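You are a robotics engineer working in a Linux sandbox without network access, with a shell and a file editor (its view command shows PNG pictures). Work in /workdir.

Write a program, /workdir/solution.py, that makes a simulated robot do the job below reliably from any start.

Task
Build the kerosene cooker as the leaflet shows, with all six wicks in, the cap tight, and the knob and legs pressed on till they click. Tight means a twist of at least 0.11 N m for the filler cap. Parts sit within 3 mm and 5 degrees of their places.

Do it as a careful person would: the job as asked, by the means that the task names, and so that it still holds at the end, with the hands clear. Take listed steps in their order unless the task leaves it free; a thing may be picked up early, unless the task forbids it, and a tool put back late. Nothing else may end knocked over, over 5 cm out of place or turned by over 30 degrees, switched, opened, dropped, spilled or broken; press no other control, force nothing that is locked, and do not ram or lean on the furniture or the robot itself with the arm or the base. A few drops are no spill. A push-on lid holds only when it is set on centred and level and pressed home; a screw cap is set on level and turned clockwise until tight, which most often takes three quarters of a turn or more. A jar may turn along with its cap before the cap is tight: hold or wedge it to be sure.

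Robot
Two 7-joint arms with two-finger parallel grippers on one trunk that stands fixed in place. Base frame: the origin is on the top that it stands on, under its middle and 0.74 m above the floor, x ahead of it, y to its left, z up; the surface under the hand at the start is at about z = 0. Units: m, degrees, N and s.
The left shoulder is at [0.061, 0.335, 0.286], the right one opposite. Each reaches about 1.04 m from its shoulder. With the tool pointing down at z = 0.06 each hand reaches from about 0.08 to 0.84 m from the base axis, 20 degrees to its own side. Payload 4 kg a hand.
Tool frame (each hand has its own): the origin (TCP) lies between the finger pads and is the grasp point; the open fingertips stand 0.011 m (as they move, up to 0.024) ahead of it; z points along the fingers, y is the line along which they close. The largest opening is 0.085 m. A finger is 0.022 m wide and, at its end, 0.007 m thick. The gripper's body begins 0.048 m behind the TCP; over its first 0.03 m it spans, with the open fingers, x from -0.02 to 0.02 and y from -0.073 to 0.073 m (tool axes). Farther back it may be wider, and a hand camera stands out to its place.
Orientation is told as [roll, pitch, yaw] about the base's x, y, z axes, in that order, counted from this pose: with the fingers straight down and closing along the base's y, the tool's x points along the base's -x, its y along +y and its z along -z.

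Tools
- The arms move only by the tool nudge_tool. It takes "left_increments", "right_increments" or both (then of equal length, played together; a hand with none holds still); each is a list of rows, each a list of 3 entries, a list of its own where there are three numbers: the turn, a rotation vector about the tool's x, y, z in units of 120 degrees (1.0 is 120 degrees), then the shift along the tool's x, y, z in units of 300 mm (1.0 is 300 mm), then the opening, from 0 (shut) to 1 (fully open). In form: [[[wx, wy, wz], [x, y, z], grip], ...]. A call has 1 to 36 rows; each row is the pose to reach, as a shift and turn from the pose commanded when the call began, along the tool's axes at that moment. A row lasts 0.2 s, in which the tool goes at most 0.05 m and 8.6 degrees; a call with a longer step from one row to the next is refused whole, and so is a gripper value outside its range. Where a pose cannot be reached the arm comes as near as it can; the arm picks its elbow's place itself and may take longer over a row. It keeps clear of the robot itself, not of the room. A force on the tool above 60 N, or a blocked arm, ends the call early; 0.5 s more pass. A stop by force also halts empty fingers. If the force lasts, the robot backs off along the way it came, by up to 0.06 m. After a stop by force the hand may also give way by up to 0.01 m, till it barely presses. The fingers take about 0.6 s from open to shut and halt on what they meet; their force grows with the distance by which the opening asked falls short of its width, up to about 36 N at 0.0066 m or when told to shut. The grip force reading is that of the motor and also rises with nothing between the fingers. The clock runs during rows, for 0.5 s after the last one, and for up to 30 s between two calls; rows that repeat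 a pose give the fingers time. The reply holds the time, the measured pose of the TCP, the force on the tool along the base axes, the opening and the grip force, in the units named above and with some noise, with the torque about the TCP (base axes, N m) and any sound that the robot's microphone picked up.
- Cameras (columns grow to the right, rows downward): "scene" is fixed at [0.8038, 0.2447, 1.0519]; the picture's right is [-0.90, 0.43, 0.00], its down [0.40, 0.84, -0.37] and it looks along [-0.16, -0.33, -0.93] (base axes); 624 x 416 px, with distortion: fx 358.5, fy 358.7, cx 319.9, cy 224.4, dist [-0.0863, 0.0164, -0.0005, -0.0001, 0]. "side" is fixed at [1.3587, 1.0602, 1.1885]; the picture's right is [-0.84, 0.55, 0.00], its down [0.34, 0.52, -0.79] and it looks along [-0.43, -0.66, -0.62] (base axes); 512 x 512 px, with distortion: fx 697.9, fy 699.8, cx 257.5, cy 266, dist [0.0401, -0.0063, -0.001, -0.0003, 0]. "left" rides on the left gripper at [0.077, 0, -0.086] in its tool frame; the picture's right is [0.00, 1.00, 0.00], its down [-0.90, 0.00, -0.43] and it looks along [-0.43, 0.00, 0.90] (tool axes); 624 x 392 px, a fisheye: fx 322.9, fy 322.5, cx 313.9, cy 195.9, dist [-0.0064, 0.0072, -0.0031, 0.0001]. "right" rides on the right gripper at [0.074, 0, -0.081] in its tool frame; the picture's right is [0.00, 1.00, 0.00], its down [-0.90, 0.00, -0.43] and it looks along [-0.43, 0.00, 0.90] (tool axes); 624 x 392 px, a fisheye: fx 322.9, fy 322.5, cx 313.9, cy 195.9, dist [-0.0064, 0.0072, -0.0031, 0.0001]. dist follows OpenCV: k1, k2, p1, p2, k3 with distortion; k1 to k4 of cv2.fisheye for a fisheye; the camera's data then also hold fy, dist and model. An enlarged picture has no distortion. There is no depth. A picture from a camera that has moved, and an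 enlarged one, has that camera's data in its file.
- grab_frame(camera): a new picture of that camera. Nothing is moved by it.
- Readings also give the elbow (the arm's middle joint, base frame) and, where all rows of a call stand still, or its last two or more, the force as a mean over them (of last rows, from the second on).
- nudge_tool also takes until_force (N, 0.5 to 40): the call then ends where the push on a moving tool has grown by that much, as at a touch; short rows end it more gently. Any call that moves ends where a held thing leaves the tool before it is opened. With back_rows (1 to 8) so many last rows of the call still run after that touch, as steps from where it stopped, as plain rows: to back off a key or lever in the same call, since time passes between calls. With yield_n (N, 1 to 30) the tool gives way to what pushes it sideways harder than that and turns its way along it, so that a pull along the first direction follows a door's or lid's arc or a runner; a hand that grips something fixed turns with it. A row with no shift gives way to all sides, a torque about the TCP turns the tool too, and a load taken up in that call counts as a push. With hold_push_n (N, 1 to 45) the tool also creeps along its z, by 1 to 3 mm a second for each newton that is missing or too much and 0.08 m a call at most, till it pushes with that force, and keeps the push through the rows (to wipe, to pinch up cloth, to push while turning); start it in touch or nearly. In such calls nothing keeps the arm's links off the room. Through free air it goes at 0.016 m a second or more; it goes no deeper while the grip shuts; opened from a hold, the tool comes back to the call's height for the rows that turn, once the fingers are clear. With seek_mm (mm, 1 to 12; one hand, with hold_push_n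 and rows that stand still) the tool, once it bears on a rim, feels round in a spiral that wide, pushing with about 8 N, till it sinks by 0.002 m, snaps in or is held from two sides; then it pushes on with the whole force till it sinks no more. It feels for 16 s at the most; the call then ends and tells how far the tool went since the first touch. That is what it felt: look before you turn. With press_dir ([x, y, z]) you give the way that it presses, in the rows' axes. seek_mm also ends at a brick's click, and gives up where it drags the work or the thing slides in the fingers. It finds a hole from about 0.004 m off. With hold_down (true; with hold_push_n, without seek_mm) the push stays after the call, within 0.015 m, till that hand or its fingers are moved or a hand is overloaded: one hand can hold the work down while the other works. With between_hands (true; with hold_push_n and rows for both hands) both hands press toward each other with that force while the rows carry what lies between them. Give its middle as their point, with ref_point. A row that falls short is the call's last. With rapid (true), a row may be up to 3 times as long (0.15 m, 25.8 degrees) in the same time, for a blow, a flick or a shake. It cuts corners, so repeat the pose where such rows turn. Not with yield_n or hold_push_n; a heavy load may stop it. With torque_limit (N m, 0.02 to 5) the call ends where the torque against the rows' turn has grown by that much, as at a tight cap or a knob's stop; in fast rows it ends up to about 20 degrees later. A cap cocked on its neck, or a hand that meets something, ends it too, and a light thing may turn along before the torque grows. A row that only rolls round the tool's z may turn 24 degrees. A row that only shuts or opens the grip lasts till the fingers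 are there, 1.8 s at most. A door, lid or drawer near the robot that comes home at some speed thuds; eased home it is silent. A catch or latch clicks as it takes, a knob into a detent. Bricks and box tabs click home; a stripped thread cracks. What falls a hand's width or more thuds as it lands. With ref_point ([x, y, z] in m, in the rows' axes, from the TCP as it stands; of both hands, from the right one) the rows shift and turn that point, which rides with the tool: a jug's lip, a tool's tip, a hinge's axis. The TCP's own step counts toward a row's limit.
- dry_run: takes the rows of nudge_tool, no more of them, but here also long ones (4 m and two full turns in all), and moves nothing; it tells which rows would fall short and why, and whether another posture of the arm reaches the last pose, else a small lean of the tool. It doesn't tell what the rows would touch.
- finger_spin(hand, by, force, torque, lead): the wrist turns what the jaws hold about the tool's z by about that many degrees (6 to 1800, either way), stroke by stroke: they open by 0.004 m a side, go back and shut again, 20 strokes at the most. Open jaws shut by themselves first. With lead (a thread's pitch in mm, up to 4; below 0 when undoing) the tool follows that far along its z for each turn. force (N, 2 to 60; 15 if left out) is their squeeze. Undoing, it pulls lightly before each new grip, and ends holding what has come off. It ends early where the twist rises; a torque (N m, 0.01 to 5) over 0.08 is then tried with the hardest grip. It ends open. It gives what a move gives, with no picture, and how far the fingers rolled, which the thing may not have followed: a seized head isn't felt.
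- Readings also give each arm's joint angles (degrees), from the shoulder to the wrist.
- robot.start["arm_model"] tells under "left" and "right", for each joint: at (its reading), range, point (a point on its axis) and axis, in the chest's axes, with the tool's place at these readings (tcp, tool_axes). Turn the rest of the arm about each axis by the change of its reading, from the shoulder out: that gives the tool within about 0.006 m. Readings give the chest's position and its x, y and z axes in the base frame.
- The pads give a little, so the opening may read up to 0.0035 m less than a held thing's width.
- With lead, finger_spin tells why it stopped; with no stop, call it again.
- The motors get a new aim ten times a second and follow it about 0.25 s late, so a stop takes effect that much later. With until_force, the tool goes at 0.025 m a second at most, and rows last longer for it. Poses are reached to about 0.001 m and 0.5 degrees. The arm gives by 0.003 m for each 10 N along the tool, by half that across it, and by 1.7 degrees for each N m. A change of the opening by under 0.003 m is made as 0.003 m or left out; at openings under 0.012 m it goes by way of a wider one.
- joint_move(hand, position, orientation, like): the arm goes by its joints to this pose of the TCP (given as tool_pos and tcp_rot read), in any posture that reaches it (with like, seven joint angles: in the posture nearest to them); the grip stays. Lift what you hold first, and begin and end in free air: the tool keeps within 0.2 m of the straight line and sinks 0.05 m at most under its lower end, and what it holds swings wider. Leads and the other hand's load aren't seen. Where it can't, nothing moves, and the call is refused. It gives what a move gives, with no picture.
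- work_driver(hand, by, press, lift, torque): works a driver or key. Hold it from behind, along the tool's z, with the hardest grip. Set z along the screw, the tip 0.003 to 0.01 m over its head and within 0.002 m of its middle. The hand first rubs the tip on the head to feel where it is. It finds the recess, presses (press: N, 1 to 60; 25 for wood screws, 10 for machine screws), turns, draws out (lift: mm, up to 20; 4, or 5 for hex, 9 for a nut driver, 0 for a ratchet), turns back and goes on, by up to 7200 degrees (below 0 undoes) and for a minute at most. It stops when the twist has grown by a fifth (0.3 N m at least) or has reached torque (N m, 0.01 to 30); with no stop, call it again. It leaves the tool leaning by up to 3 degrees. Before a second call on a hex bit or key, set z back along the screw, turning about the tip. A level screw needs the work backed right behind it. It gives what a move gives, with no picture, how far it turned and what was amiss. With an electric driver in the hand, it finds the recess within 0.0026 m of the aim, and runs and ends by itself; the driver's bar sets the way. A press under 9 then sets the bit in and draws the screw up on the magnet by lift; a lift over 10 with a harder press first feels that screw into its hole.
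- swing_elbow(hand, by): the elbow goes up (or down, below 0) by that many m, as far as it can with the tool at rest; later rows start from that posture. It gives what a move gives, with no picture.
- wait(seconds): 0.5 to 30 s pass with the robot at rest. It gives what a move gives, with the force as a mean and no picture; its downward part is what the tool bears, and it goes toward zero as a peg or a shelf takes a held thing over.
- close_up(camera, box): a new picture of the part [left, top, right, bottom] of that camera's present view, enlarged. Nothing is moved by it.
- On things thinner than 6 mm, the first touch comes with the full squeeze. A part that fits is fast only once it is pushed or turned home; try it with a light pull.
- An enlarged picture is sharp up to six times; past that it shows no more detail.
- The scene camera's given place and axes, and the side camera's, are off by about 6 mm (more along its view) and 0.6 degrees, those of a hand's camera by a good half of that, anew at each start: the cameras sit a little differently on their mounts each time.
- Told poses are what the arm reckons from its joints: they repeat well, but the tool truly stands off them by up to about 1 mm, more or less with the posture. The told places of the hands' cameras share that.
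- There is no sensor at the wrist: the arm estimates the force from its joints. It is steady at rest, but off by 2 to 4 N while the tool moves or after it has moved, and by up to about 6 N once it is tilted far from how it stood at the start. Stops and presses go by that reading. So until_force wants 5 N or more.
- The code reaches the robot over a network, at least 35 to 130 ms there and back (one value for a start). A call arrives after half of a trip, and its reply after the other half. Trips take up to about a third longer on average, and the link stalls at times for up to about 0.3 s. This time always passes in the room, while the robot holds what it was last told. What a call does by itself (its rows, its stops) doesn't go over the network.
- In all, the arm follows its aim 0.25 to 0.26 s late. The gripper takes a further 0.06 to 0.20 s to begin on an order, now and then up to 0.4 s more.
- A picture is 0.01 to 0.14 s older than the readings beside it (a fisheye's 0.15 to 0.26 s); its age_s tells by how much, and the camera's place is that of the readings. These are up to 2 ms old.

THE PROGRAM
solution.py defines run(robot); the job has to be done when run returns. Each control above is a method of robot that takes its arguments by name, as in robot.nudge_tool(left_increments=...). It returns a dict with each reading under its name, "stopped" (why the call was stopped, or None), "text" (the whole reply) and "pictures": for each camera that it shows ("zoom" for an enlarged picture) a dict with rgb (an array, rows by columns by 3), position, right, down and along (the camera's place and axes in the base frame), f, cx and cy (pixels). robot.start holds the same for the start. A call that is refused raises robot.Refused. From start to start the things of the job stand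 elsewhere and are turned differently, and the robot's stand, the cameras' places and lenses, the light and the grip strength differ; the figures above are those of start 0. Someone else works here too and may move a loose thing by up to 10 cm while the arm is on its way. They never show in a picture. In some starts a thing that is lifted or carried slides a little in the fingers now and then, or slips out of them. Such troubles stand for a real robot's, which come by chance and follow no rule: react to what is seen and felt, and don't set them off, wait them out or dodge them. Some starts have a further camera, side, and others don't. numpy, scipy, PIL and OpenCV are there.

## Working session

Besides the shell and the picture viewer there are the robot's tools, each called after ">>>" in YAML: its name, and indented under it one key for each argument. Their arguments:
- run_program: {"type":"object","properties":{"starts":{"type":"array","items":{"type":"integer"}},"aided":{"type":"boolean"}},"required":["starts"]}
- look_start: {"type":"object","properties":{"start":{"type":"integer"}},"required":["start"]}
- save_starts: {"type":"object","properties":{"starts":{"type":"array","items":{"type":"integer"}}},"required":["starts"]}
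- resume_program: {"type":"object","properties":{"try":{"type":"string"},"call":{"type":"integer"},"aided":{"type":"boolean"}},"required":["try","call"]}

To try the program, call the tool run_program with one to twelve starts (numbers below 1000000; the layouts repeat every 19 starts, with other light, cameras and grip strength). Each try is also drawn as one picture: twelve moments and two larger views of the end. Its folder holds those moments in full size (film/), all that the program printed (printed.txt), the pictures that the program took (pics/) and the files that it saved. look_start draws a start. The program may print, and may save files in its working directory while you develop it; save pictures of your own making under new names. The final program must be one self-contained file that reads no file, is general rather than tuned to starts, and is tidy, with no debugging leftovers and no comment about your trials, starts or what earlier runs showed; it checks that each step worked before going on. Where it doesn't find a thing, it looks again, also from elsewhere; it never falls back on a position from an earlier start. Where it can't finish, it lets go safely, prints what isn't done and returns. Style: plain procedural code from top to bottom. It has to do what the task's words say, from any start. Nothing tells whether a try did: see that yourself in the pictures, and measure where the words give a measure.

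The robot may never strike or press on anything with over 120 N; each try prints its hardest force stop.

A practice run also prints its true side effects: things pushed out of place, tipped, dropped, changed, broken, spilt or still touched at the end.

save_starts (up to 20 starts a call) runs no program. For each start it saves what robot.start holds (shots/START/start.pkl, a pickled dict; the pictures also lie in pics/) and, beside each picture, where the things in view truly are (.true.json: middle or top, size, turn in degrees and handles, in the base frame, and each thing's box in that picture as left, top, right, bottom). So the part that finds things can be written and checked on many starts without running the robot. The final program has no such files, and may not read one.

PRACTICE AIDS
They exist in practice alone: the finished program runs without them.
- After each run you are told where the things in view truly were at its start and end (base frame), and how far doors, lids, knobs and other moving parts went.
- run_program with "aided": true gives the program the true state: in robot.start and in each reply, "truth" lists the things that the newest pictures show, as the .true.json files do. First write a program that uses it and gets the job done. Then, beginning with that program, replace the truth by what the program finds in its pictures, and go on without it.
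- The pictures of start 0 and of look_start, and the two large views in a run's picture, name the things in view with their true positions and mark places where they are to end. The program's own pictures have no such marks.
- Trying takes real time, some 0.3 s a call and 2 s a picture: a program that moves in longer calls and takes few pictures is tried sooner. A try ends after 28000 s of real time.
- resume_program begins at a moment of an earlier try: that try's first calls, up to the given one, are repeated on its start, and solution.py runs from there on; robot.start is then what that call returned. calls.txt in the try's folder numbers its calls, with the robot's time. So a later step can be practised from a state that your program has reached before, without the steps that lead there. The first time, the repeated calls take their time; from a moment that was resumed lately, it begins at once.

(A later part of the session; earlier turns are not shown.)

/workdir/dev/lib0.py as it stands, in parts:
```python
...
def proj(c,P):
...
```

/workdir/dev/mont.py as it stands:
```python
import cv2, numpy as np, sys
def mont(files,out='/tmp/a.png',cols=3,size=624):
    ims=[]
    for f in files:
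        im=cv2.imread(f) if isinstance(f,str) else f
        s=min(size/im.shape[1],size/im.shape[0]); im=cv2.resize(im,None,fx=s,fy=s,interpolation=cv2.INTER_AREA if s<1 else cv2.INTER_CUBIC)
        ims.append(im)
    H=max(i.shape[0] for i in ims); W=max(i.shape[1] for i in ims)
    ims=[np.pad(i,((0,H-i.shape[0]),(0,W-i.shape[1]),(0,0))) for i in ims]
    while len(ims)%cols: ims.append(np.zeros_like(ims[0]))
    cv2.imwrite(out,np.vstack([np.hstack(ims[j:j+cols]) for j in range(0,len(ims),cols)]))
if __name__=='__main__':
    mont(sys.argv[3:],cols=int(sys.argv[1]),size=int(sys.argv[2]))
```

>>> run_program:
  starts: [8]
  aided: true

```text
start 8: the program ran to its end; ended at 82 s after 54 calls; force stops 0; side effects: wick leaflet is still touched; picture: runs/005_start8/film.png
truly, at the start (base frame, m): cooker tank middle [0.537, 0.039, 0.044], turned 90.0 degrees; wick middle [0.676, 0.22, 0.029], turned 83.0 degrees; wick middle [0.681, 0.26, 0.029], turned 83.0 degrees; wick middle [0.686, 0.299, 0.029], turned 83.0 degrees; wick middle [0.691, 0.339, 0.029], turned 83.0 degrees; wick middle [0.695, 0.379, 0.029], turned 83.0 degrees; wick middle [0.7, 0.418, 0.029], turned 83.0 degrees; small flame sleeve middle [0.703, -0.351, 0.042], turned -104.0 degrees; wide flame sleeve middle [0.55, -0.217, 0.047], turned 91.0 degrees; heat shield middle [0.54, -0.379, 0.059], turned -167.0 degrees; flame spreader middle [0.704, -0.254, 0.022], turned 34.0 degrees; pan ring middle [0.538, 0.289, 0.023], turned 53.0 degrees; filler cap middle [0.71, -0.166, 0.018], turned -165.0 degrees; wick knob middle [0.458, 0.479, 0.018], turned -146.0 degrees; cooker leg middle [0.449, -0.345, 0.07], turned 91.0 degrees; cooker leg middle [0.448,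 -0.275, 0.07], turned 91.0 degrees
truly, at the end (base frame, m): cooker tank middle [0.537, 0.039, 0.044], turned 90.0 degrees; wick middle [0.676, 0.22, 0.029], turned 83.0 degrees; wick middle [0.681, 0.26, 0.029], turned 83.0 degrees; wick middle [0.686, 0.299, 0.029], turned 83.0 degrees; wick middle [0.691, 0.339, 0.029], turned 83.0 degrees; wick middle [0.695, 0.379, 0.029], turned 83.0 degrees; wick middle [0.7, 0.418, 0.029], turned 83.0 degrees; small flame sleeve middle [0.703, -0.351, 0.042], turned -104.0 degrees; wide flame sleeve middle [0.55, -0.217, 0.047], turned 91.0 degrees; heat shield middle [0.54, -0.379, 0.059], turned -167.0 degrees; flame spreader middle [0.704, -0.254, 0.022], turned 34.0 degrees; pan ring middle [0.538, 0.289, 0.023], turned 53.0 degrees; filler cap middle [0.71, -0.166, 0.018], turned -165.0 degrees; wick knob middle [0.458, 0.479, 0.018], turned -146.0 degrees; cooker leg middle [0.449, -0.345, 0.07], turned 91.0 degrees; cooker leg middle [0.448, -0.275, 0.07], turned 91.0 degrees
[0.6, 1.5, 0.2] w 0.085 0.1 None []
go right [ 0.7035 -0.166   0.169 ] err mm [-0.8 -0.4 -0.2] deg [0.  0.2 0. ] F [1.9, 2.4, 2.9] w 0.085 0.1 None []
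go right [ 0.71   -0.0849  0.1455] err mm [ -3.2 -16.5   4.8] deg [ 4.77  4.32 17.09] F [0.6, -0.3, 2.2] w 0.085 0.0 None []
go right [ 0.6975 -0.254   0.173 ] err mm [-0.5  0.   0.3] deg [-0.1  0.  -0.3] F [0.5, 1.5, 2.0] w 0.085 0.1 None []
go right [ 0.704  -0.1729  0.1495] err mm [ 0.2 -0.1  0.1] deg [-0.2  0.  -0.1] F [2.3, -0.2, 2.6] w 0.085 0.0 None []
go right [ 0.6965 -0.351   0.193 ] err mm [-0.4 -0.3  0.8] deg [-0.3  0.1  0. ] F [-0.1, 0.1, 1.4] w 0.085 0.2 None []
go right [ 0.703  -0.2699  0.1695] err mm [-0.5  0.1 -0.3] deg [-0.2   0.09 -0.05] F [0.4, 1.7, 5.6] w 0.085 0.2 None []
go right [ 0.5435 -0.217   0.198 ] err mm [-0.4  0.2  0.1] deg [-0.1 -0.1 -0. ] F [1.1, 2.2, 1.0] w 0.085 0.0 None []
go right [ 0.55   -0.1359  0.1745] err mm [-0.4  0.5 -0.5] deg [-0.1  -0.17  0.  ] F [0.3, -0.5, 4.9] w 0.085 0.1 None []
go right [ 0.5335 -0.379   0.21  ] err mm [-0.5  0.1  0.6] deg [-0.  -0.1 -0.1] F [0.9, 1.3, -0.4] w 0.085 0.1 None []
go right [ 0.54   -0.2979  0.1865] err mm [-0.6  0.4 -0. ] deg [-0.4  0.  -0.3] F [2.1, -0.2, 0.5] w 0.085 0.1 None []
go right [ 0.4415 -0.275   0.221 ] err mm [0.  0.4 0.7] deg [-0.1 -0.1 -0.2] F [2.3, 1.0, 0.7] w 0.085 0.1 None []
go right [ 0.448  -0.1939  0.1975] err mm [-0.1  0.6 -0.5] deg [-0.1   0.26 -0.25] F [1.1, -0.6, 3.1] w 0.085 0.1 None []
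go right [ 0.45 -0.3   0.3 ] err mm [-0.2  0.8  0.1] deg [-0.1  0.   0. ] F [1.6, 0.8, 2.5] w 0.085 0.0 None []
go left [0.5 0.4 0.3] err mm [0.2 0.9 0. ] deg [0. 0. 0.] F [0.0, 1.2, 0.7] w 0.085 0.1 None []
go left [0.468 0.479 0.122] err mm [ 0.3  0.  -0.1] deg [0. 0. 0.] F [1.9, 2.0, 0.4] w 0.085 0.2 None []
go left [0.4323 0.4344 0.1089] err mm [ 0.8 -0.   0.1] deg [ 0.04  0.07 -0.14] F [2.2, 0.4, 1.3] w 0.085 0.0 None []
go left [0.686 0.22  0.133] err mm [ 0.6  0.  -0.3] deg [ 0.1 -0.1  0.1] F [0.7, 0.2, 0.7] w 0.085 0.0 None []
go left [0.6503 0.1754 0.1199] err mm [21.6 24.9 12.7] deg [-11.26  18.75 -36.28] F [1.4, 0.2, 0.4] w 0.085 0.1 None []
go left [0.548 0.289 0.127] err mm [-1.7  3.  -3.3] deg [0.3 0.3 0.2] F [-0.4, 0.8, 1.3] w 0.085 0.0 None []
go left [0.5123 0.2444 0.1139] err mm [10.8 17.2  8.3] deg [ -6.62   8.9  -15.86] F [1.6, -1.3, 2.4] w 0.085 0.1 stopped in row 7 (left hand): the arm was blocked (upper arm on something outside); the commanded pose is now the measured one []
139.24242091178894
```

```bash
cd /workdir; d=$(ls -d runs/* | tail -1); cat $d/printed.txt | cut -c1-200; python3 dev/mont.py 4 480 $(ls $d/pics/*zoom.png | tail -18 | head -12)
```

```text
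go right [0.547 0.039 0.174] err mm [ 0.4  0.1 -0.3] deg [0. 0. 0.] F [1.1, 1.4, 2.9] w 0.085 0.2 None []
go right [0.537 0.029 0.174] err mm [ 0.5 -0.2 -0.2] deg [-0.1  0.1  0.1] F [0.5, 1.5, 2.5] w 0.085 0.1 None []
go right [0.527 0.039 0.174] err mm [0.5 0.1 0.1] deg [ 0.2  0.  -0. ] F [1.9, 3.1, 0.5] w 0.085 0.0 None []
go right [0.537  0.0823 0.1651] err mm [ -3.1 -14.4   2.1] deg [  7.64  -7.66 -27.78] F [-0.5, -0.4, 0.0] w 0.085 0.1 None []
go right [0.4785 0.039  0.178 ] err mm [-0.7 -0.3  0.7] deg [ 0.  -0.1  0.1] F [2.0, 1.5, 2.7] w 0.085 0.1 None []
39.569061040878296
go right [ 0.5  -0.1   0.28] err mm [-0.3 -0.1  0.9] deg [ 0.1  0.1 -0. ] F [0.6, 1.5, 0.2] w 0.085 0.1 None []
go right [ 0.7035 -0.166   0.169 ] err mm [-0.8 -0.4 -0.2] deg [0.  0.2 0. ] F [1.9, 2.4, 2.9] w 0.085 0.1 None []
go right [ 0.71   -0.0849  0.1455] err mm [ -3.2 -16.5   4.8] deg [ 4.77  4.32 17.09] F [0.6, -0.3, 2.2] w 0.085 0.0 None []
go right [ 0.6975 -0.254   0.173 ] err mm [-0.5  0.   0.3] deg [-0.1  0.  -0.3] F [0.5, 1.5, 2.0] w 0.085 0.1 None []
go right [ 0.704  -0.1729  0.1495] err mm [ 0.2 -0.1  0.1] deg [-0.2  0.  -0.1] F [2.3, -0.2, 2.6] w 0.085 0.0 None []
go right [ 0.6965 -0.351   0.193 ] err mm [-0.4 -0.3  0.8] deg [-0.3  0.1  0. ] F [-0.1, 0.1, 1.4] w 0.085 0.2 None []
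go right [ 0.703  -0.2699  0.1695] err mm [-0.5  0.1 -0.3] deg [-0.2   0.09 -0.05] F [0.4, 1.7, 5.6] w 0.085 0.2 None []
go right [ 0.5435 -0.217   0.198 ] err mm [-0.4  0.2  0.1] deg [-0.1 -0.1 -0. ] F [1.1, 2.2, 1.0] w 0.085 0.0 None []
go right [ 0.55   -0.1359  0.1745] err mm [-0.4  0.5 -0.5] deg [-0.1  -0.17  0.  ] F [0.3, -0.5, 4.9] w 0.085 0.1 None []
go right [ 0.5335 -0.379   0.21  ] err mm [-0.5  0.1  0.6] deg [-0.  -0.1 -0.1] F [0.9, 1.3, -0.4] w 0.085 0.1 None []
go right [ 0.54   -0.2979  0.1865] err mm [-0.6  0.4 -0. ] deg [-0.4  0.  -0.3] F [2.1, -0.2, 0.5] w 0.085 0.1 None []
go right [ 0.4415 -0.275   0.221 ] err mm [0.  0.4 0.7] deg [-0.1 -0.1 -0.2] F [2.3, 1.0, 0.7] w 0.085 0.1 None []
go right [ 0.448  -0.1939  0.1975] err mm [-0.1  0.6 -0.5] deg [-0.1   0.26 -0.25] F [1.1, -0.6, 3.1] w 0.085 0.1 None []
go right [ 0.45 -0.3   0.3 ] err mm [-0.2  0.8  0.1] deg [-0.1  0.   0. ] F [1.6, 0.8, 2.5] w 0.085 0.0 None []
go left [0.5 0.4 0.3] err mm [0.2 0.9 0. ] deg [0. 0. 0.] F [0.0, 1.2, 0.7] w 0.085 0.1 None []
go left [0.468 0.479 0.122] err mm [ 0.3  0.  -0.1] deg [0. 0. 0.] F [1.9, 2.0, 0.4] w 0.085 0.2 None []
go left [0.4323 0.4344 0.1089] err mm [ 0.8 -0.   0.1] deg [ 0.04  0.07 -0.14] F [2.2, 0.4, 1.3] w 0.085 0.0 None []
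go left [0.686 0.22  0.133] err mm [ 0.6  0.  -0.3] deg [ 0.1 -0.1  0.1] F [0.7, 0.2, 0.7] w 0.085 0.0 None []
go left [0.6503 0.1754 0.1199] err mm [21.6 24.9 12.7] deg [-11.26  18.75 -36.28] F [1.4, 0.2, 0.4] w 0.085 0.1 None []
go left [0.548 0.289 0.127] err mm [-1.7  3.  -3.3] deg [0.3 0.3 0.2] F [-0.4, 0.8, 1.3] w 0.085 0.0 None []
go left [0.5123 0.2444 0.1139] err mm [10.8 17.2  8.3] deg [ -6.62   8.9  -15.86] F [1.6, -1.3, 2.4] w 0.085 0.1 stopped in row 7 (left hand): the arm was blocked (upper arm on something outside); the
139.24242091178894
```

View /tmp/a.png

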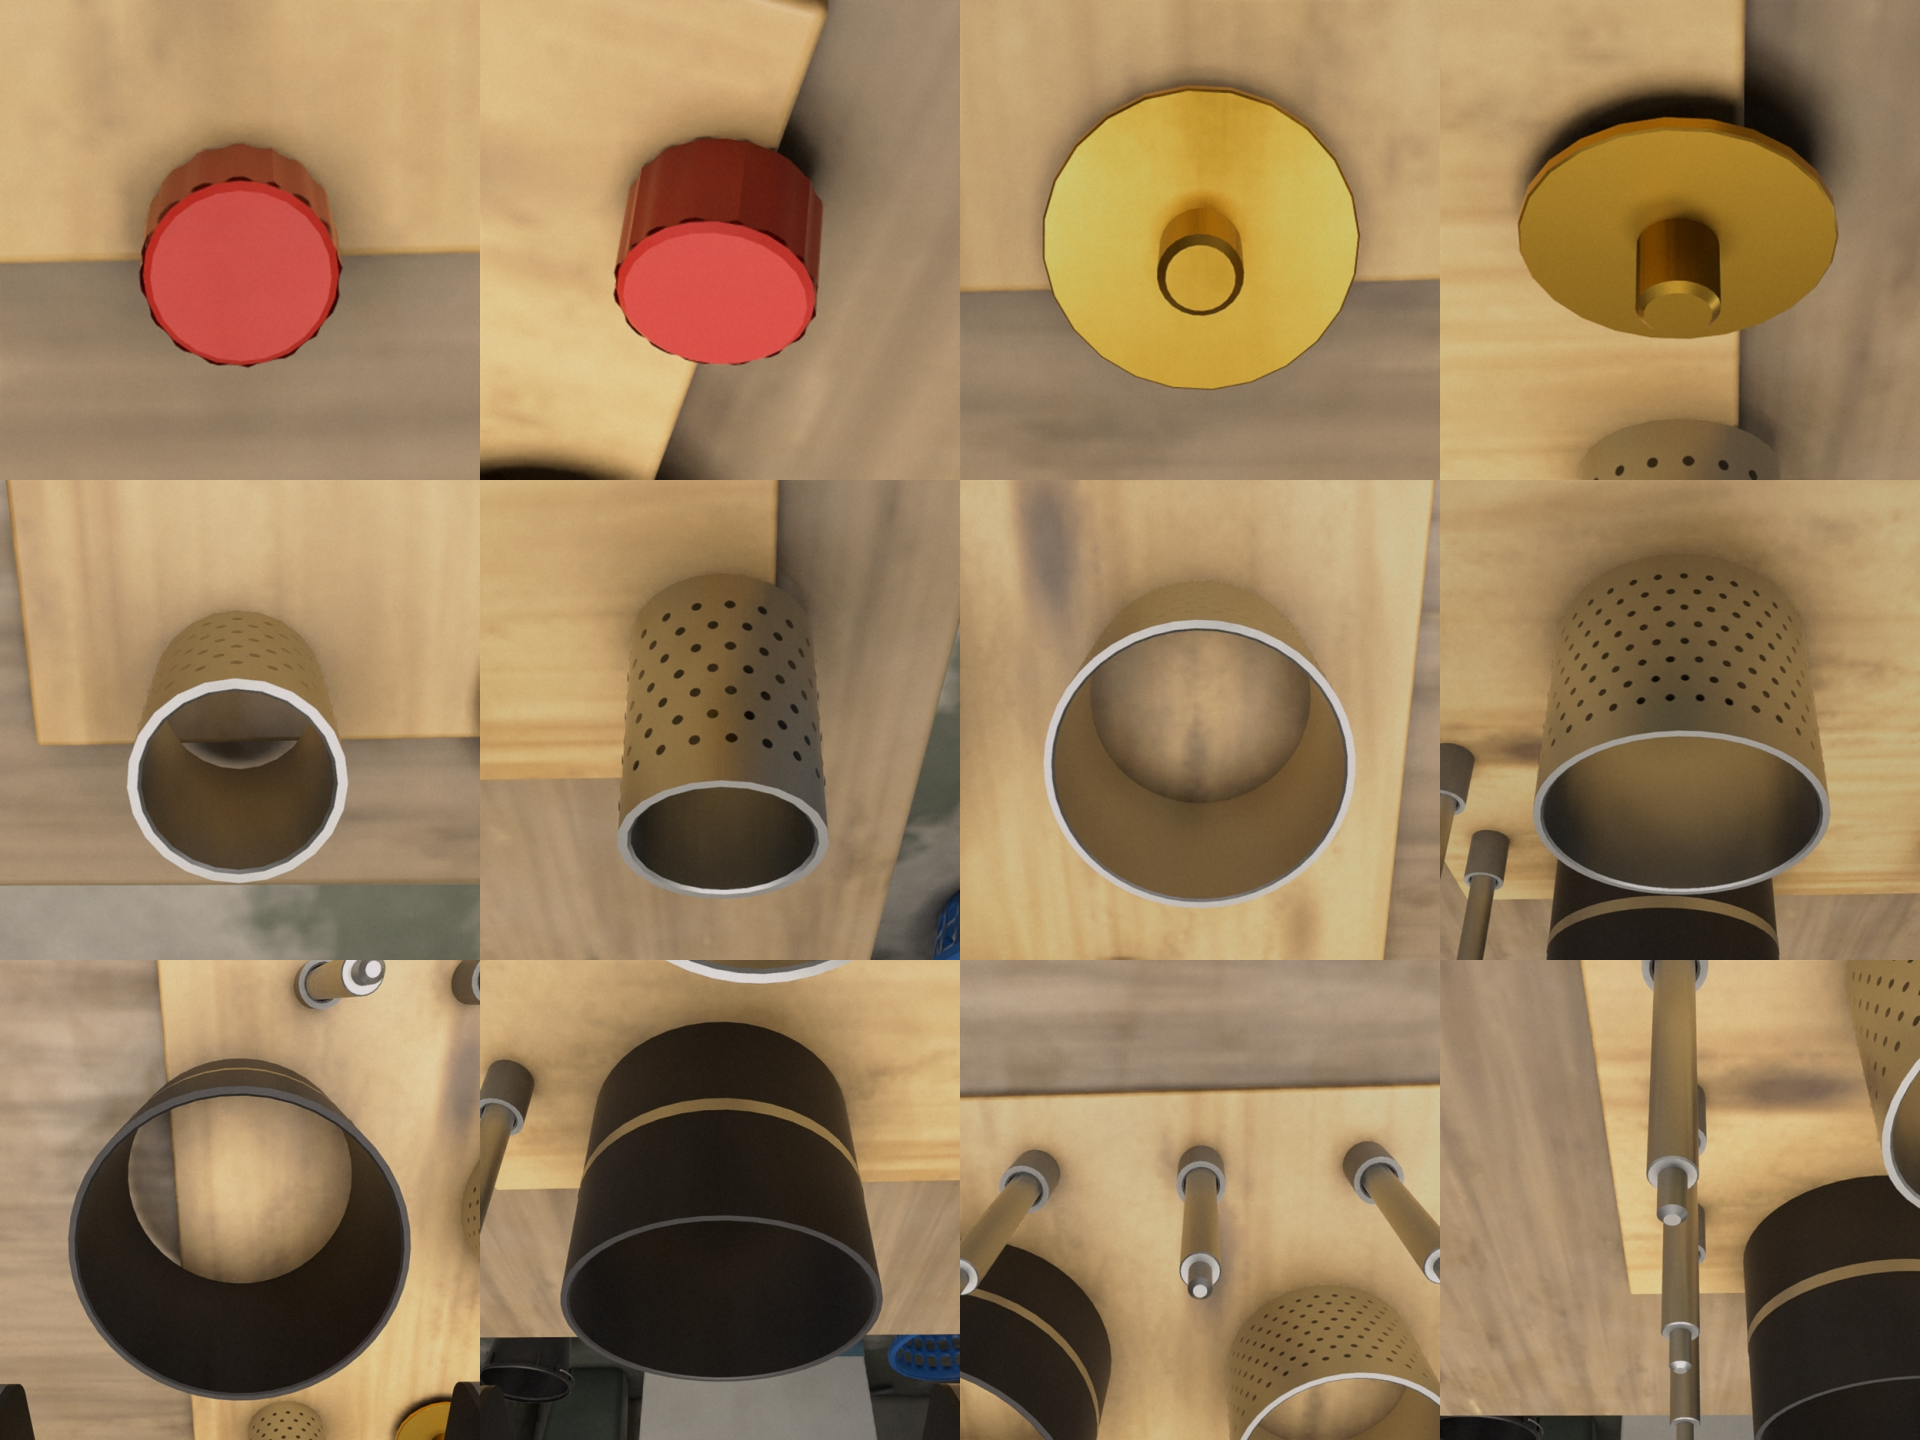

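```bash
cd /workdir; d=runs/005_start8; python3 dev/mont.py 3 520 $(ls $d/pics/*zoom.png | tail -6); cp /tmp/a.png /tmp/b.png;  python3 dev/mont.py 3 624 $d/film/03* $d/film/10* $d/film/11* 
```

```text
(no output)
```

View /tmp/b.png

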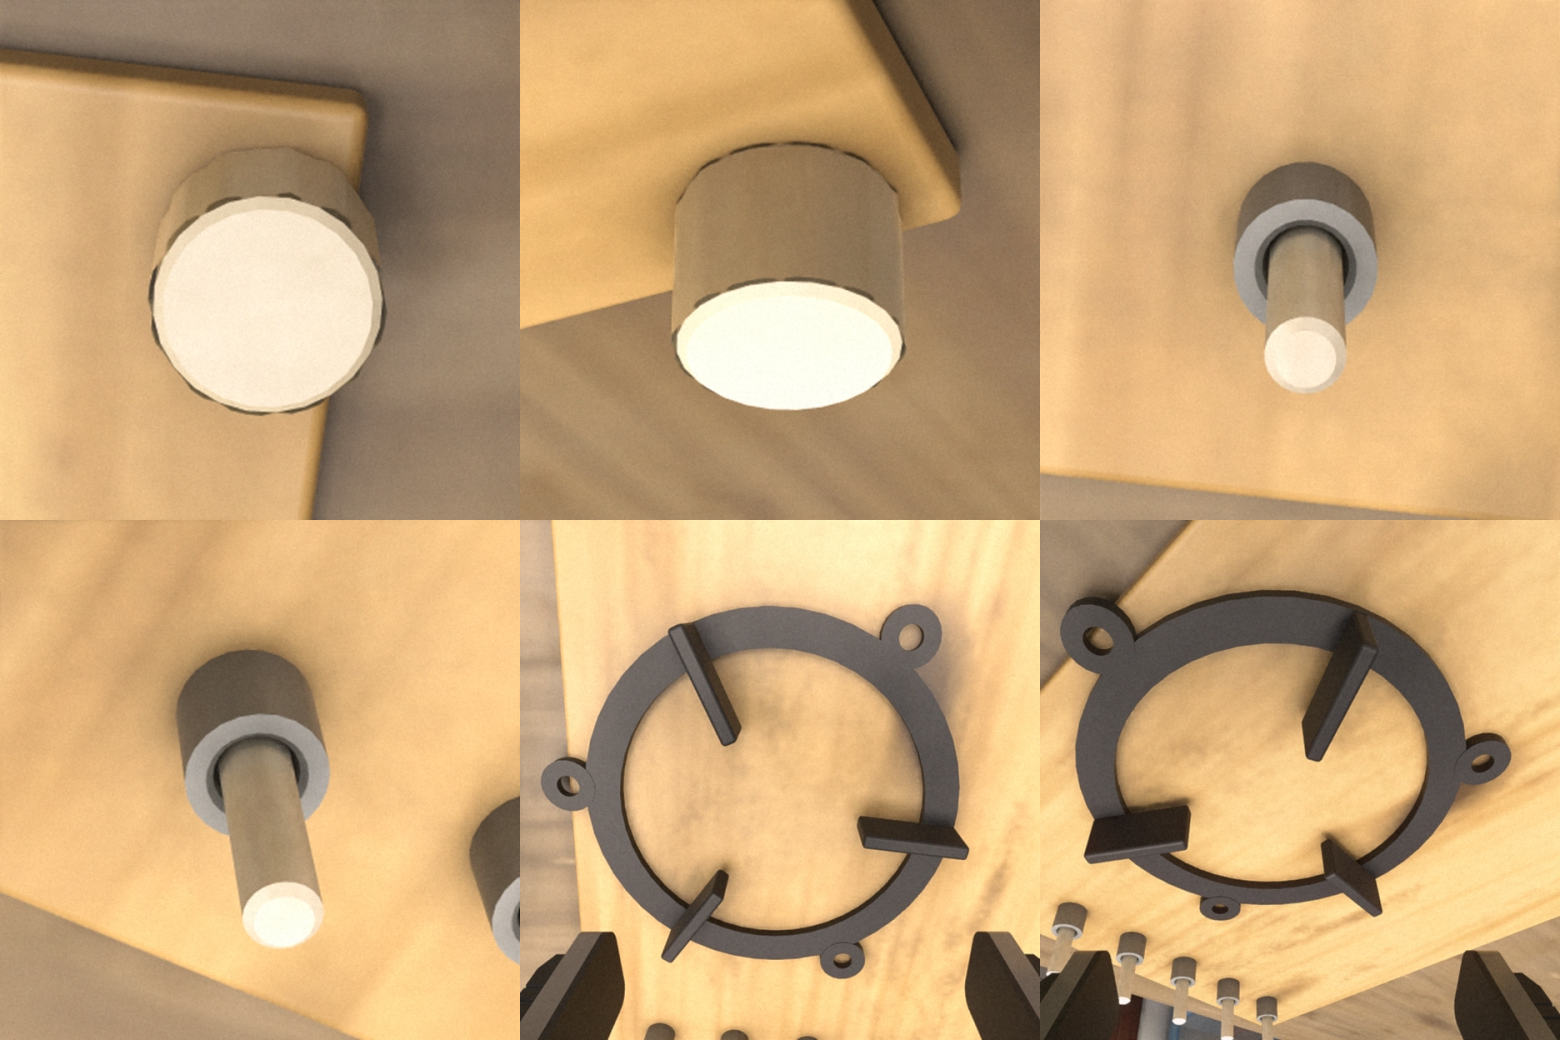

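View /tmp/a.png

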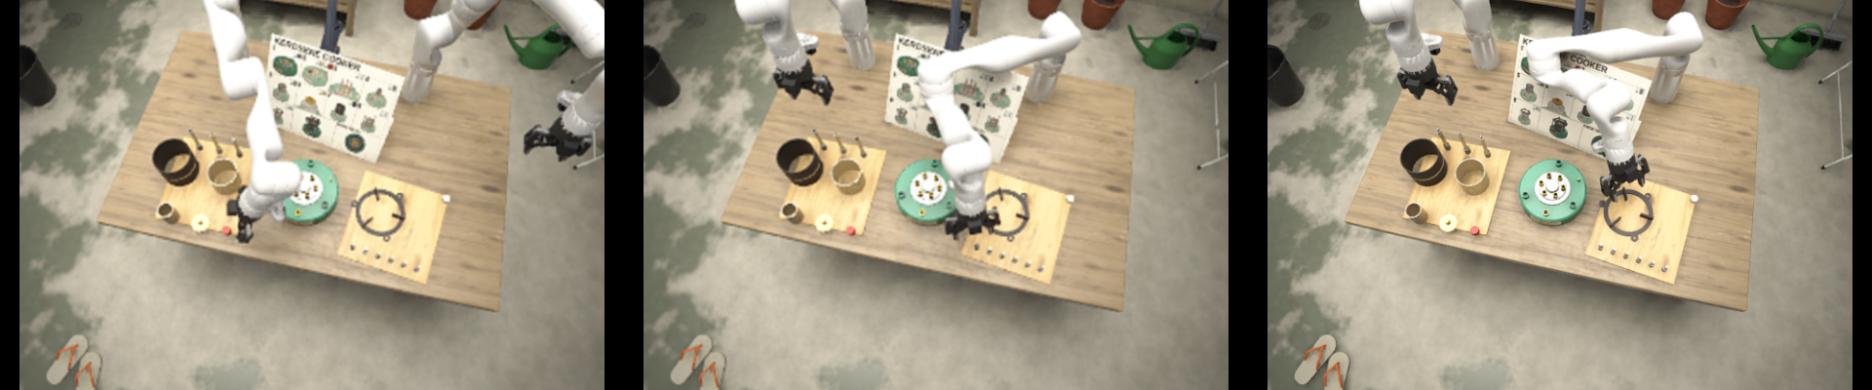

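```bash
cd /workdir; cat > dev/fit0.py <<'E'
import numpy as np, cv2, pickle, sys
from scipy.spatial.transform import Rotation as Rot
from scipy.optimize import least_squares
from scipy import ndimage as ndi
sys.path.insert(0,'/workdir/dev')
from lib0 import proj,rpy
from mont import mont
def corr(c,x):
    c=dict(c); M=np.c_[c['right'],c['down'],c['along']]
    u,_,vt=np.linalg.svd(M); M=u@vt
    c['position']=c['position']+M@x[:3]
    M=M@Rot.from_rotvec(x[3:6]).as_matrix()
    c['right'],c['down'],c['along']=M.T
    return c
def ray(c,uv):
    uv=np.atleast_2d(uv)
    d=np.c_[(uv[:,0]-c['cx'])/c['f'],(uv[:,1]-c['cy'])/c['f'],np.ones(len(uv))]@np.array([c['right'],c['down'],c['along']])
    return d
def onz(c,uv,z):
    d=ray(c,uv); return c['position']+d*((z-c['position'][2])/d[:,2])[:,None]
def rect(c,ctr,z,half,res):
    n=int(2*half/res); g=(np.arange(n)-n/2+.5)*res
    X,Y=np.meshgrid(ctr[0]+g,ctr[1]+g,indexing='ij')
    uv=proj(c,np.c_[X.ravel(),Y.ravel(),np.full(X.size,z)]).astype(np.float32).reshape(n,n,2)
    return cv2.remap(c['rgb'],uv[...,0],uv[...,1],cv2.INTER_LINEAR)
def circ(x,y,z,r,n=72):
    a=np.arange(n)*2*np.pi/n
    return np.c_[x+r*np.cos(a),y+r*np.sin(a),np.full(n,z)]
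def draw(c,Ps,scale=1):
    im=cv2.resize(np.ascontiguousarray(c['rgb'][...,::-1]),None,fx=scale,fy=scale,interpolation=cv2.INTER_CUBIC)
    for P in Ps:
        for u,v in (proj(c,P)+.5)*scale-.5:
            if abs(u)<5000 and abs(v)<5000: cv2.circle(im,(int(u*16),int(v*16)),12,(255,0,255),-1,cv2.LINE_AA,4)
    return im
E
cat > dev/t1.py <<'E'
from fit0 import *
L=pickle.load(open('/workdir/runs/005_start8/log.pkl','rb'))
V=[l[2] for l in L if l[3]=='tank']
Z=V[1::2]
obs=[]
for c in Z:
    g=cv2.GaussianBlur(c['rgb'].astype(np.float32).max(2),(0,0),1)
    lab,n=ndi.label(g<38)
    pts=[]
    for i in range(1,n+1):
        m=(lab==i)
        if m.sum()>500:
            cs,_=cv2.findContours(m.astype(np.uint8),0,1); e=cv2.fitEllipse(cs[0]); pts.append(e[0]); 
    P=onz(c,np.array(pts),0.086)-[0.537,0.039,0]
    print(np.round(np.c_[np.hypot(P[:,0],P[:,1])*1000,np.degrees(np.arctan2(P[:,1],P[:,0]))],1).tolist())
    obs.append((pts,np.round((np.degrees(np.arctan2(P[:,1],P[:,0]))-30)/60)))
def res(x):
    out=[]
    for c,(pts,k) in zip(Z,obs):
        a=np.radians(30+60*k)+x[8]
        P=np.c_[x[6]+x[9]*np.cos(a),x[7]+x[9]*np.sin(a),np.full(len(a),0.0855)]
        out.append((proj(corr(c,x),P)-pts).ravel())
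    return np.concatenate(out)
s=least_squares(res,[0,0,0,0,0,0,.537,.039,0,.033],loss='soft_l1',x_scale=1e-3)
print(np.round(s.x,5),np.round(s.fun,1))
np.save('/tmp/x.npy',s.x)
mont([c['rgb'][...,::-1] for c in (V[0],V[6],V[8])],cols=3)
E
cd dev; python3 t1.py
```

```text
[[33.9, 149.7], [34.4, -148.0], [34.9, 88.1], [35.8, -87.8], [36.3, 28.4], [36.8, -29.4]]
[[33.7, 93.1], [36.2, 153.5], [33.1, 29.4], [37.6, -149.2], [34.7, -33.6], [37.0, -92.6]]
[[32.2, -30.6], [33.5, 34.4], [34.2, -94.7], [36.6, 94.7], [38.5, 150.9], [37.4, -153.8]]
[[32.2, 29.9], [33.9, 94.8], [34.2, -35.0], [37.2, 154.8], [37.7, -94.3], [39.1, -149.5]]
[[32.9, 148.6], [33.4, -146.6], [35.1, 85.4], [36.4, -84.9], [38.1, 26.9], [38.8, -28.3], [56.8, -0.5]]
[ 1.4000e-04 -1.0200e-03  6.4600e-03  8.9700e-03  4.5100e-03 -7.6900e-03
  5.3618e-01  3.9430e-02  1.1450e-02  3.4010e-02] [ -0.4  -0.4   0.6  -0.5  -0.3   0.3   0.1   0.2   0.2   0.    0.3   0.
   0.   -0.    0.6   1.7  -0.4   1.4   0.2   1.6   0.1   1.1   0.2   1.2
  -1.3   0.5  -0.4   0.4  -0.9   0.8  -0.5   0.7  -0.9   0.9  -0.4   1.
   0.4  -1.4   0.7  -1.5   0.9  -0.7   0.6  -1.4   0.9  -0.4   0.8  -0.8
  -0.6  -0.7  -0.4  -1.6  -0.3   0.3   0.5  -1.5   0.3   0.3   0.5  -0.5
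 -93.8 -59.6]
```

View /tmp/a.png

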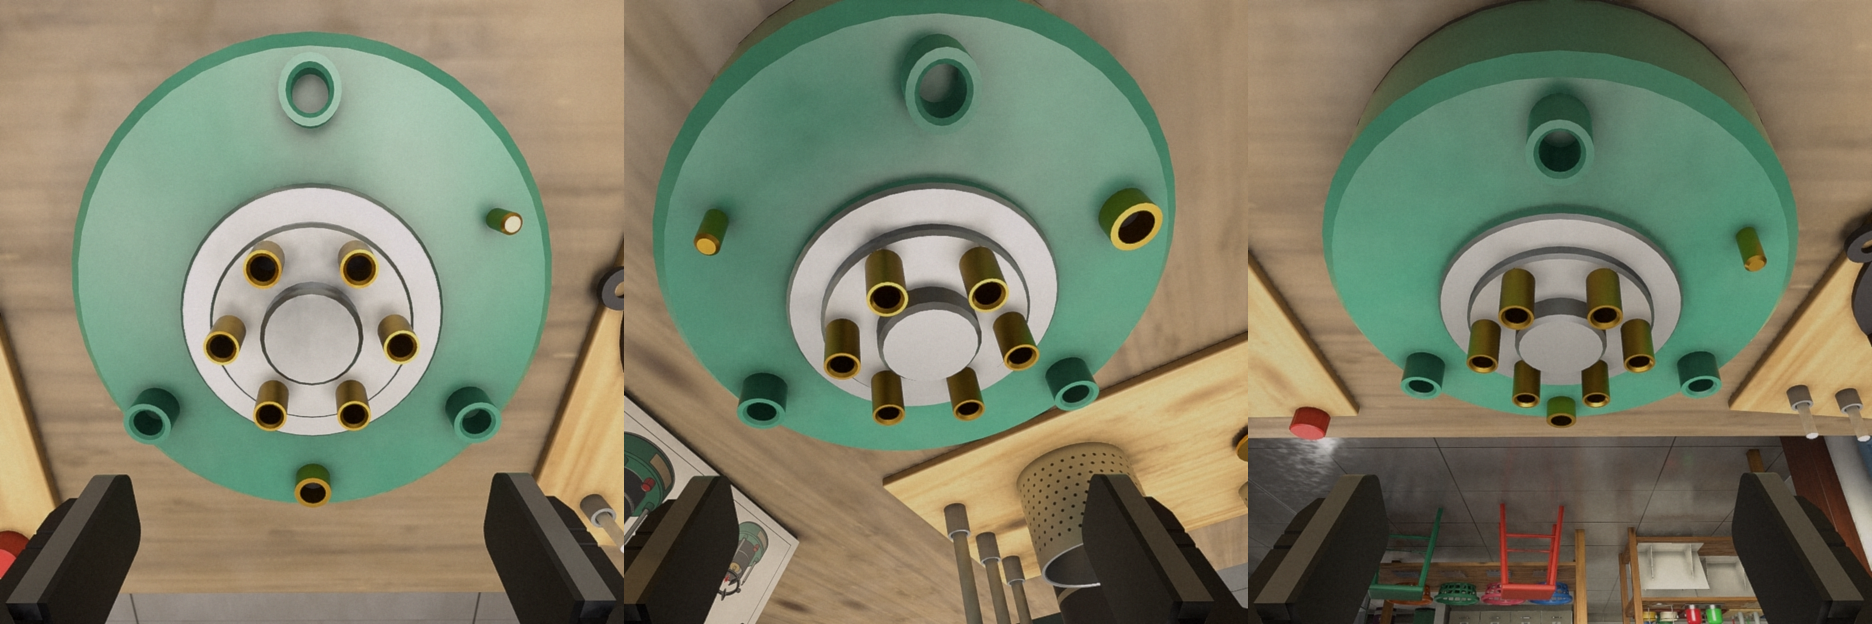

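```bash
cd /workdir; cat >> dev/fit0.py <<'E'
def grad(c,s=1.0):
    if 'g' not in c:
        im=np.log(c['rgb'].astype(np.float32)+20)
        im=cv2.GaussianBlur(im,(0,0),s)
        c['g']=(cv2.Sobel(im,-1,1,0,ksize=3)/8,cv2.Sobel(im,-1,0,1,ksize=3)/8)
    return c['g']
def cscore(c,x,y,z,r,n=96):
    gx,gy=grad(c); uv=proj(c,circ(x,y,z,r,n)); t=np.roll(uv,-1,0)-np.roll(uv,1,0); t/=np.linalg.norm(t,axis=1)[:,None]
    m=uv.astype(np.float32)[None]
    a=cv2.remap(gx,m[...,0],m[...,1],1)[0]*t[:,1:2]-cv2.remap(gy,m[...,0],m[...,1],1)[0]*t[:,0:1]
    return np.tanh(np.linalg.norm(a,axis=1)/0.08).mean()
def peaks(V,ctrs,rs,zs,k=8):
    S=np.array([[np.mean([cscore(c,x,y,z,r) for c in V for x,y in ctrs]) for r in rs] for z in zs])
    mx=(S==ndi.maximum_filter(S,(7,5)))
    i,j=np.nonzero(mx); o=np.argsort(-S[i,j])[:k]
    print([(round(rs[j[q]]*1000,2),round(zs[i[q]]*1000,2),round(float(S[i[q],j[q]]),2)) for q in o])
    return S
np.set_printoptions(suppress=True,linewidth=200,legacy='1.25')
E
cat > dev/t2.py <<'E'
from fit0 import *
from scipy.optimize import minimize
L=pickle.load(open('/workdir/runs/005_start8/log.pkl','rb'))
x=np.load('/tmp/x.npy')
V=[corr(l[2],x) for l in L if l[3]=='tank']
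C=x[6:8]; yaw=x[8]
def at(r,a): return C+r*np.array([np.cos(np.radians(a)+yaw),np.sin(np.radians(a)+yaw)])
W=V[0::2]
print('concentric'); peaks(V,[C],np.arange(.015,.062,.00025),np.arange(.05,.09,.0005),10)
print('outer'); peaks(W,[C],np.arange(.095,.11,.00025),np.arange(.0,.06,.0005),5)
print('tube'); peaks(V[1::2],[at(.034,30+60*k) for k in range(6)],np.arange(.003,.009,.0001),np.arange(.08,.09,.00025),5)
for name,r0,a0,rr,z0 in [('socket',.084,180,.009,.062),('socket',.084,60,.009,.062),('socket',.084,-60,.009,.062),('neck',.082,0,.008,.062),('spindle',.082,115,.003,.066)]:
    best=[]
    for r in np.arange(r0-.008,r0+.008,.0005):
      for a in ([a0] if name!='spindle' else np.arange(100,125,.5)):
        for z in np.arange(z0-.008,z0+.008,.001):
          for q in np.arange(rr-.001,rr+.002,.0005) if name!='spindle' else [.0025]:
            best.append((np.mean([cscore(c,*at(r,a),z,q,32) for c in W]),r,a,z,q))
    b=max(best)
    s=minimize(lambda p:-np.mean([cscore(c,*at(p[0]/1000,p[1]),p[2]/1000,p[3]/1000) for c in W]),[b[1]*1000,b[2],b[3]*1000,b[4]*1000],method='Powell')
    print(name,np.round(s.x,2),s.fun)
    peaks(W,[at(s.x[0]/1000,s.x[1])],np.arange(.0015,.013,.0001),np.arange(.045,.075,.0005),6)
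E
cd dev; time python3 t2.py
```

```text
concentric
[(18.5, 79.0, 0.91), (20.5, 77.0, 0.85), (42.5, 65.5, 0.76), (41.0, 67.5, 0.76), (42.75, 62.5, 0.76), (54.5, 60.5, 0.75), (21.25, 72.0, 0.63), (56.0, 59.0, 0.62), (20.75, 68.0, 0.56), (29.75, 86.0, 0.51)]
outer
[(100.25, 54.5, 0.82), (105.0, 49.5, 0.79), (103.0, 44.0, 0.32), (104.25, 37.0, 0.29), (104.75, 34.0, 0.28)]
tube
[(4.5, 85.75, 1.0), (6.8, 87.0, 0.98), (5.7, 87.0, 0.98), (7.0, 80.75, 0.56)]
socket [ 86.17 180.2   67.98   8.1 ] -0.9196318219142242
[(8.1, 68.0, 0.92), (7.2, 70.5, 0.91), (6.3, 68.5, 0.87), (6.8, 66.5, 0.86), (9.8, 51.0, 0.74), (8.6, 48.5, 0.69)]
socket [85.02 60.04 70.66  8.  ] -0.9657485398000741
[(6.6, 68.5, 0.97), (8.0, 70.5, 0.96), (7.1, 67.5, 0.94), (10.7, 55.5, 0.78), (10.5, 70.5, 0.72), (9.4, 66.5, 0.72)]
socket [ 85.73 -60.1   69.71   7.66] -0.9556521274353074
[(6.9, 68.0, 0.98), (6.5, 69.0, 0.98), (7.7, 70.0, 0.95), (11.2, 55.5, 0.82), (10.4, 70.0, 0.82), (9.3, 50.5, 0.73)]
neck [84.32 -0.1  65.79  9.13] -0.9770842095735486
[(6.3, 66.0, 1.0), (9.1, 66.0, 0.98), (8.3, 52.0, 0.85), (10.1, 56.5, 0.78), (2.6, 60.5, 0.74), (3.7, 59.0, 0.71)]
spindle [ 85.14 120.14  72.86   2.79] -0.9599040740800554
[(4.0, 71.5, 0.97), (2.8, 73.0, 0.96), (3.2, 71.5, 0.96), (4.3, 56.5, 0.84), (4.5, 63.0, 0.74), (1.5, 67.0, 0.7)]
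real	0m55.199s
user	0m55.111s
sys	0m0.260s
```

```bash
cd /workdir
python3 dev/mont.py 2 900 shots/1/pics/000_side.png shots/1/pics/000_scene.png shots/8/pics/000_side.png shots/11/pics/000_side.png
```

```text
(no output)
```

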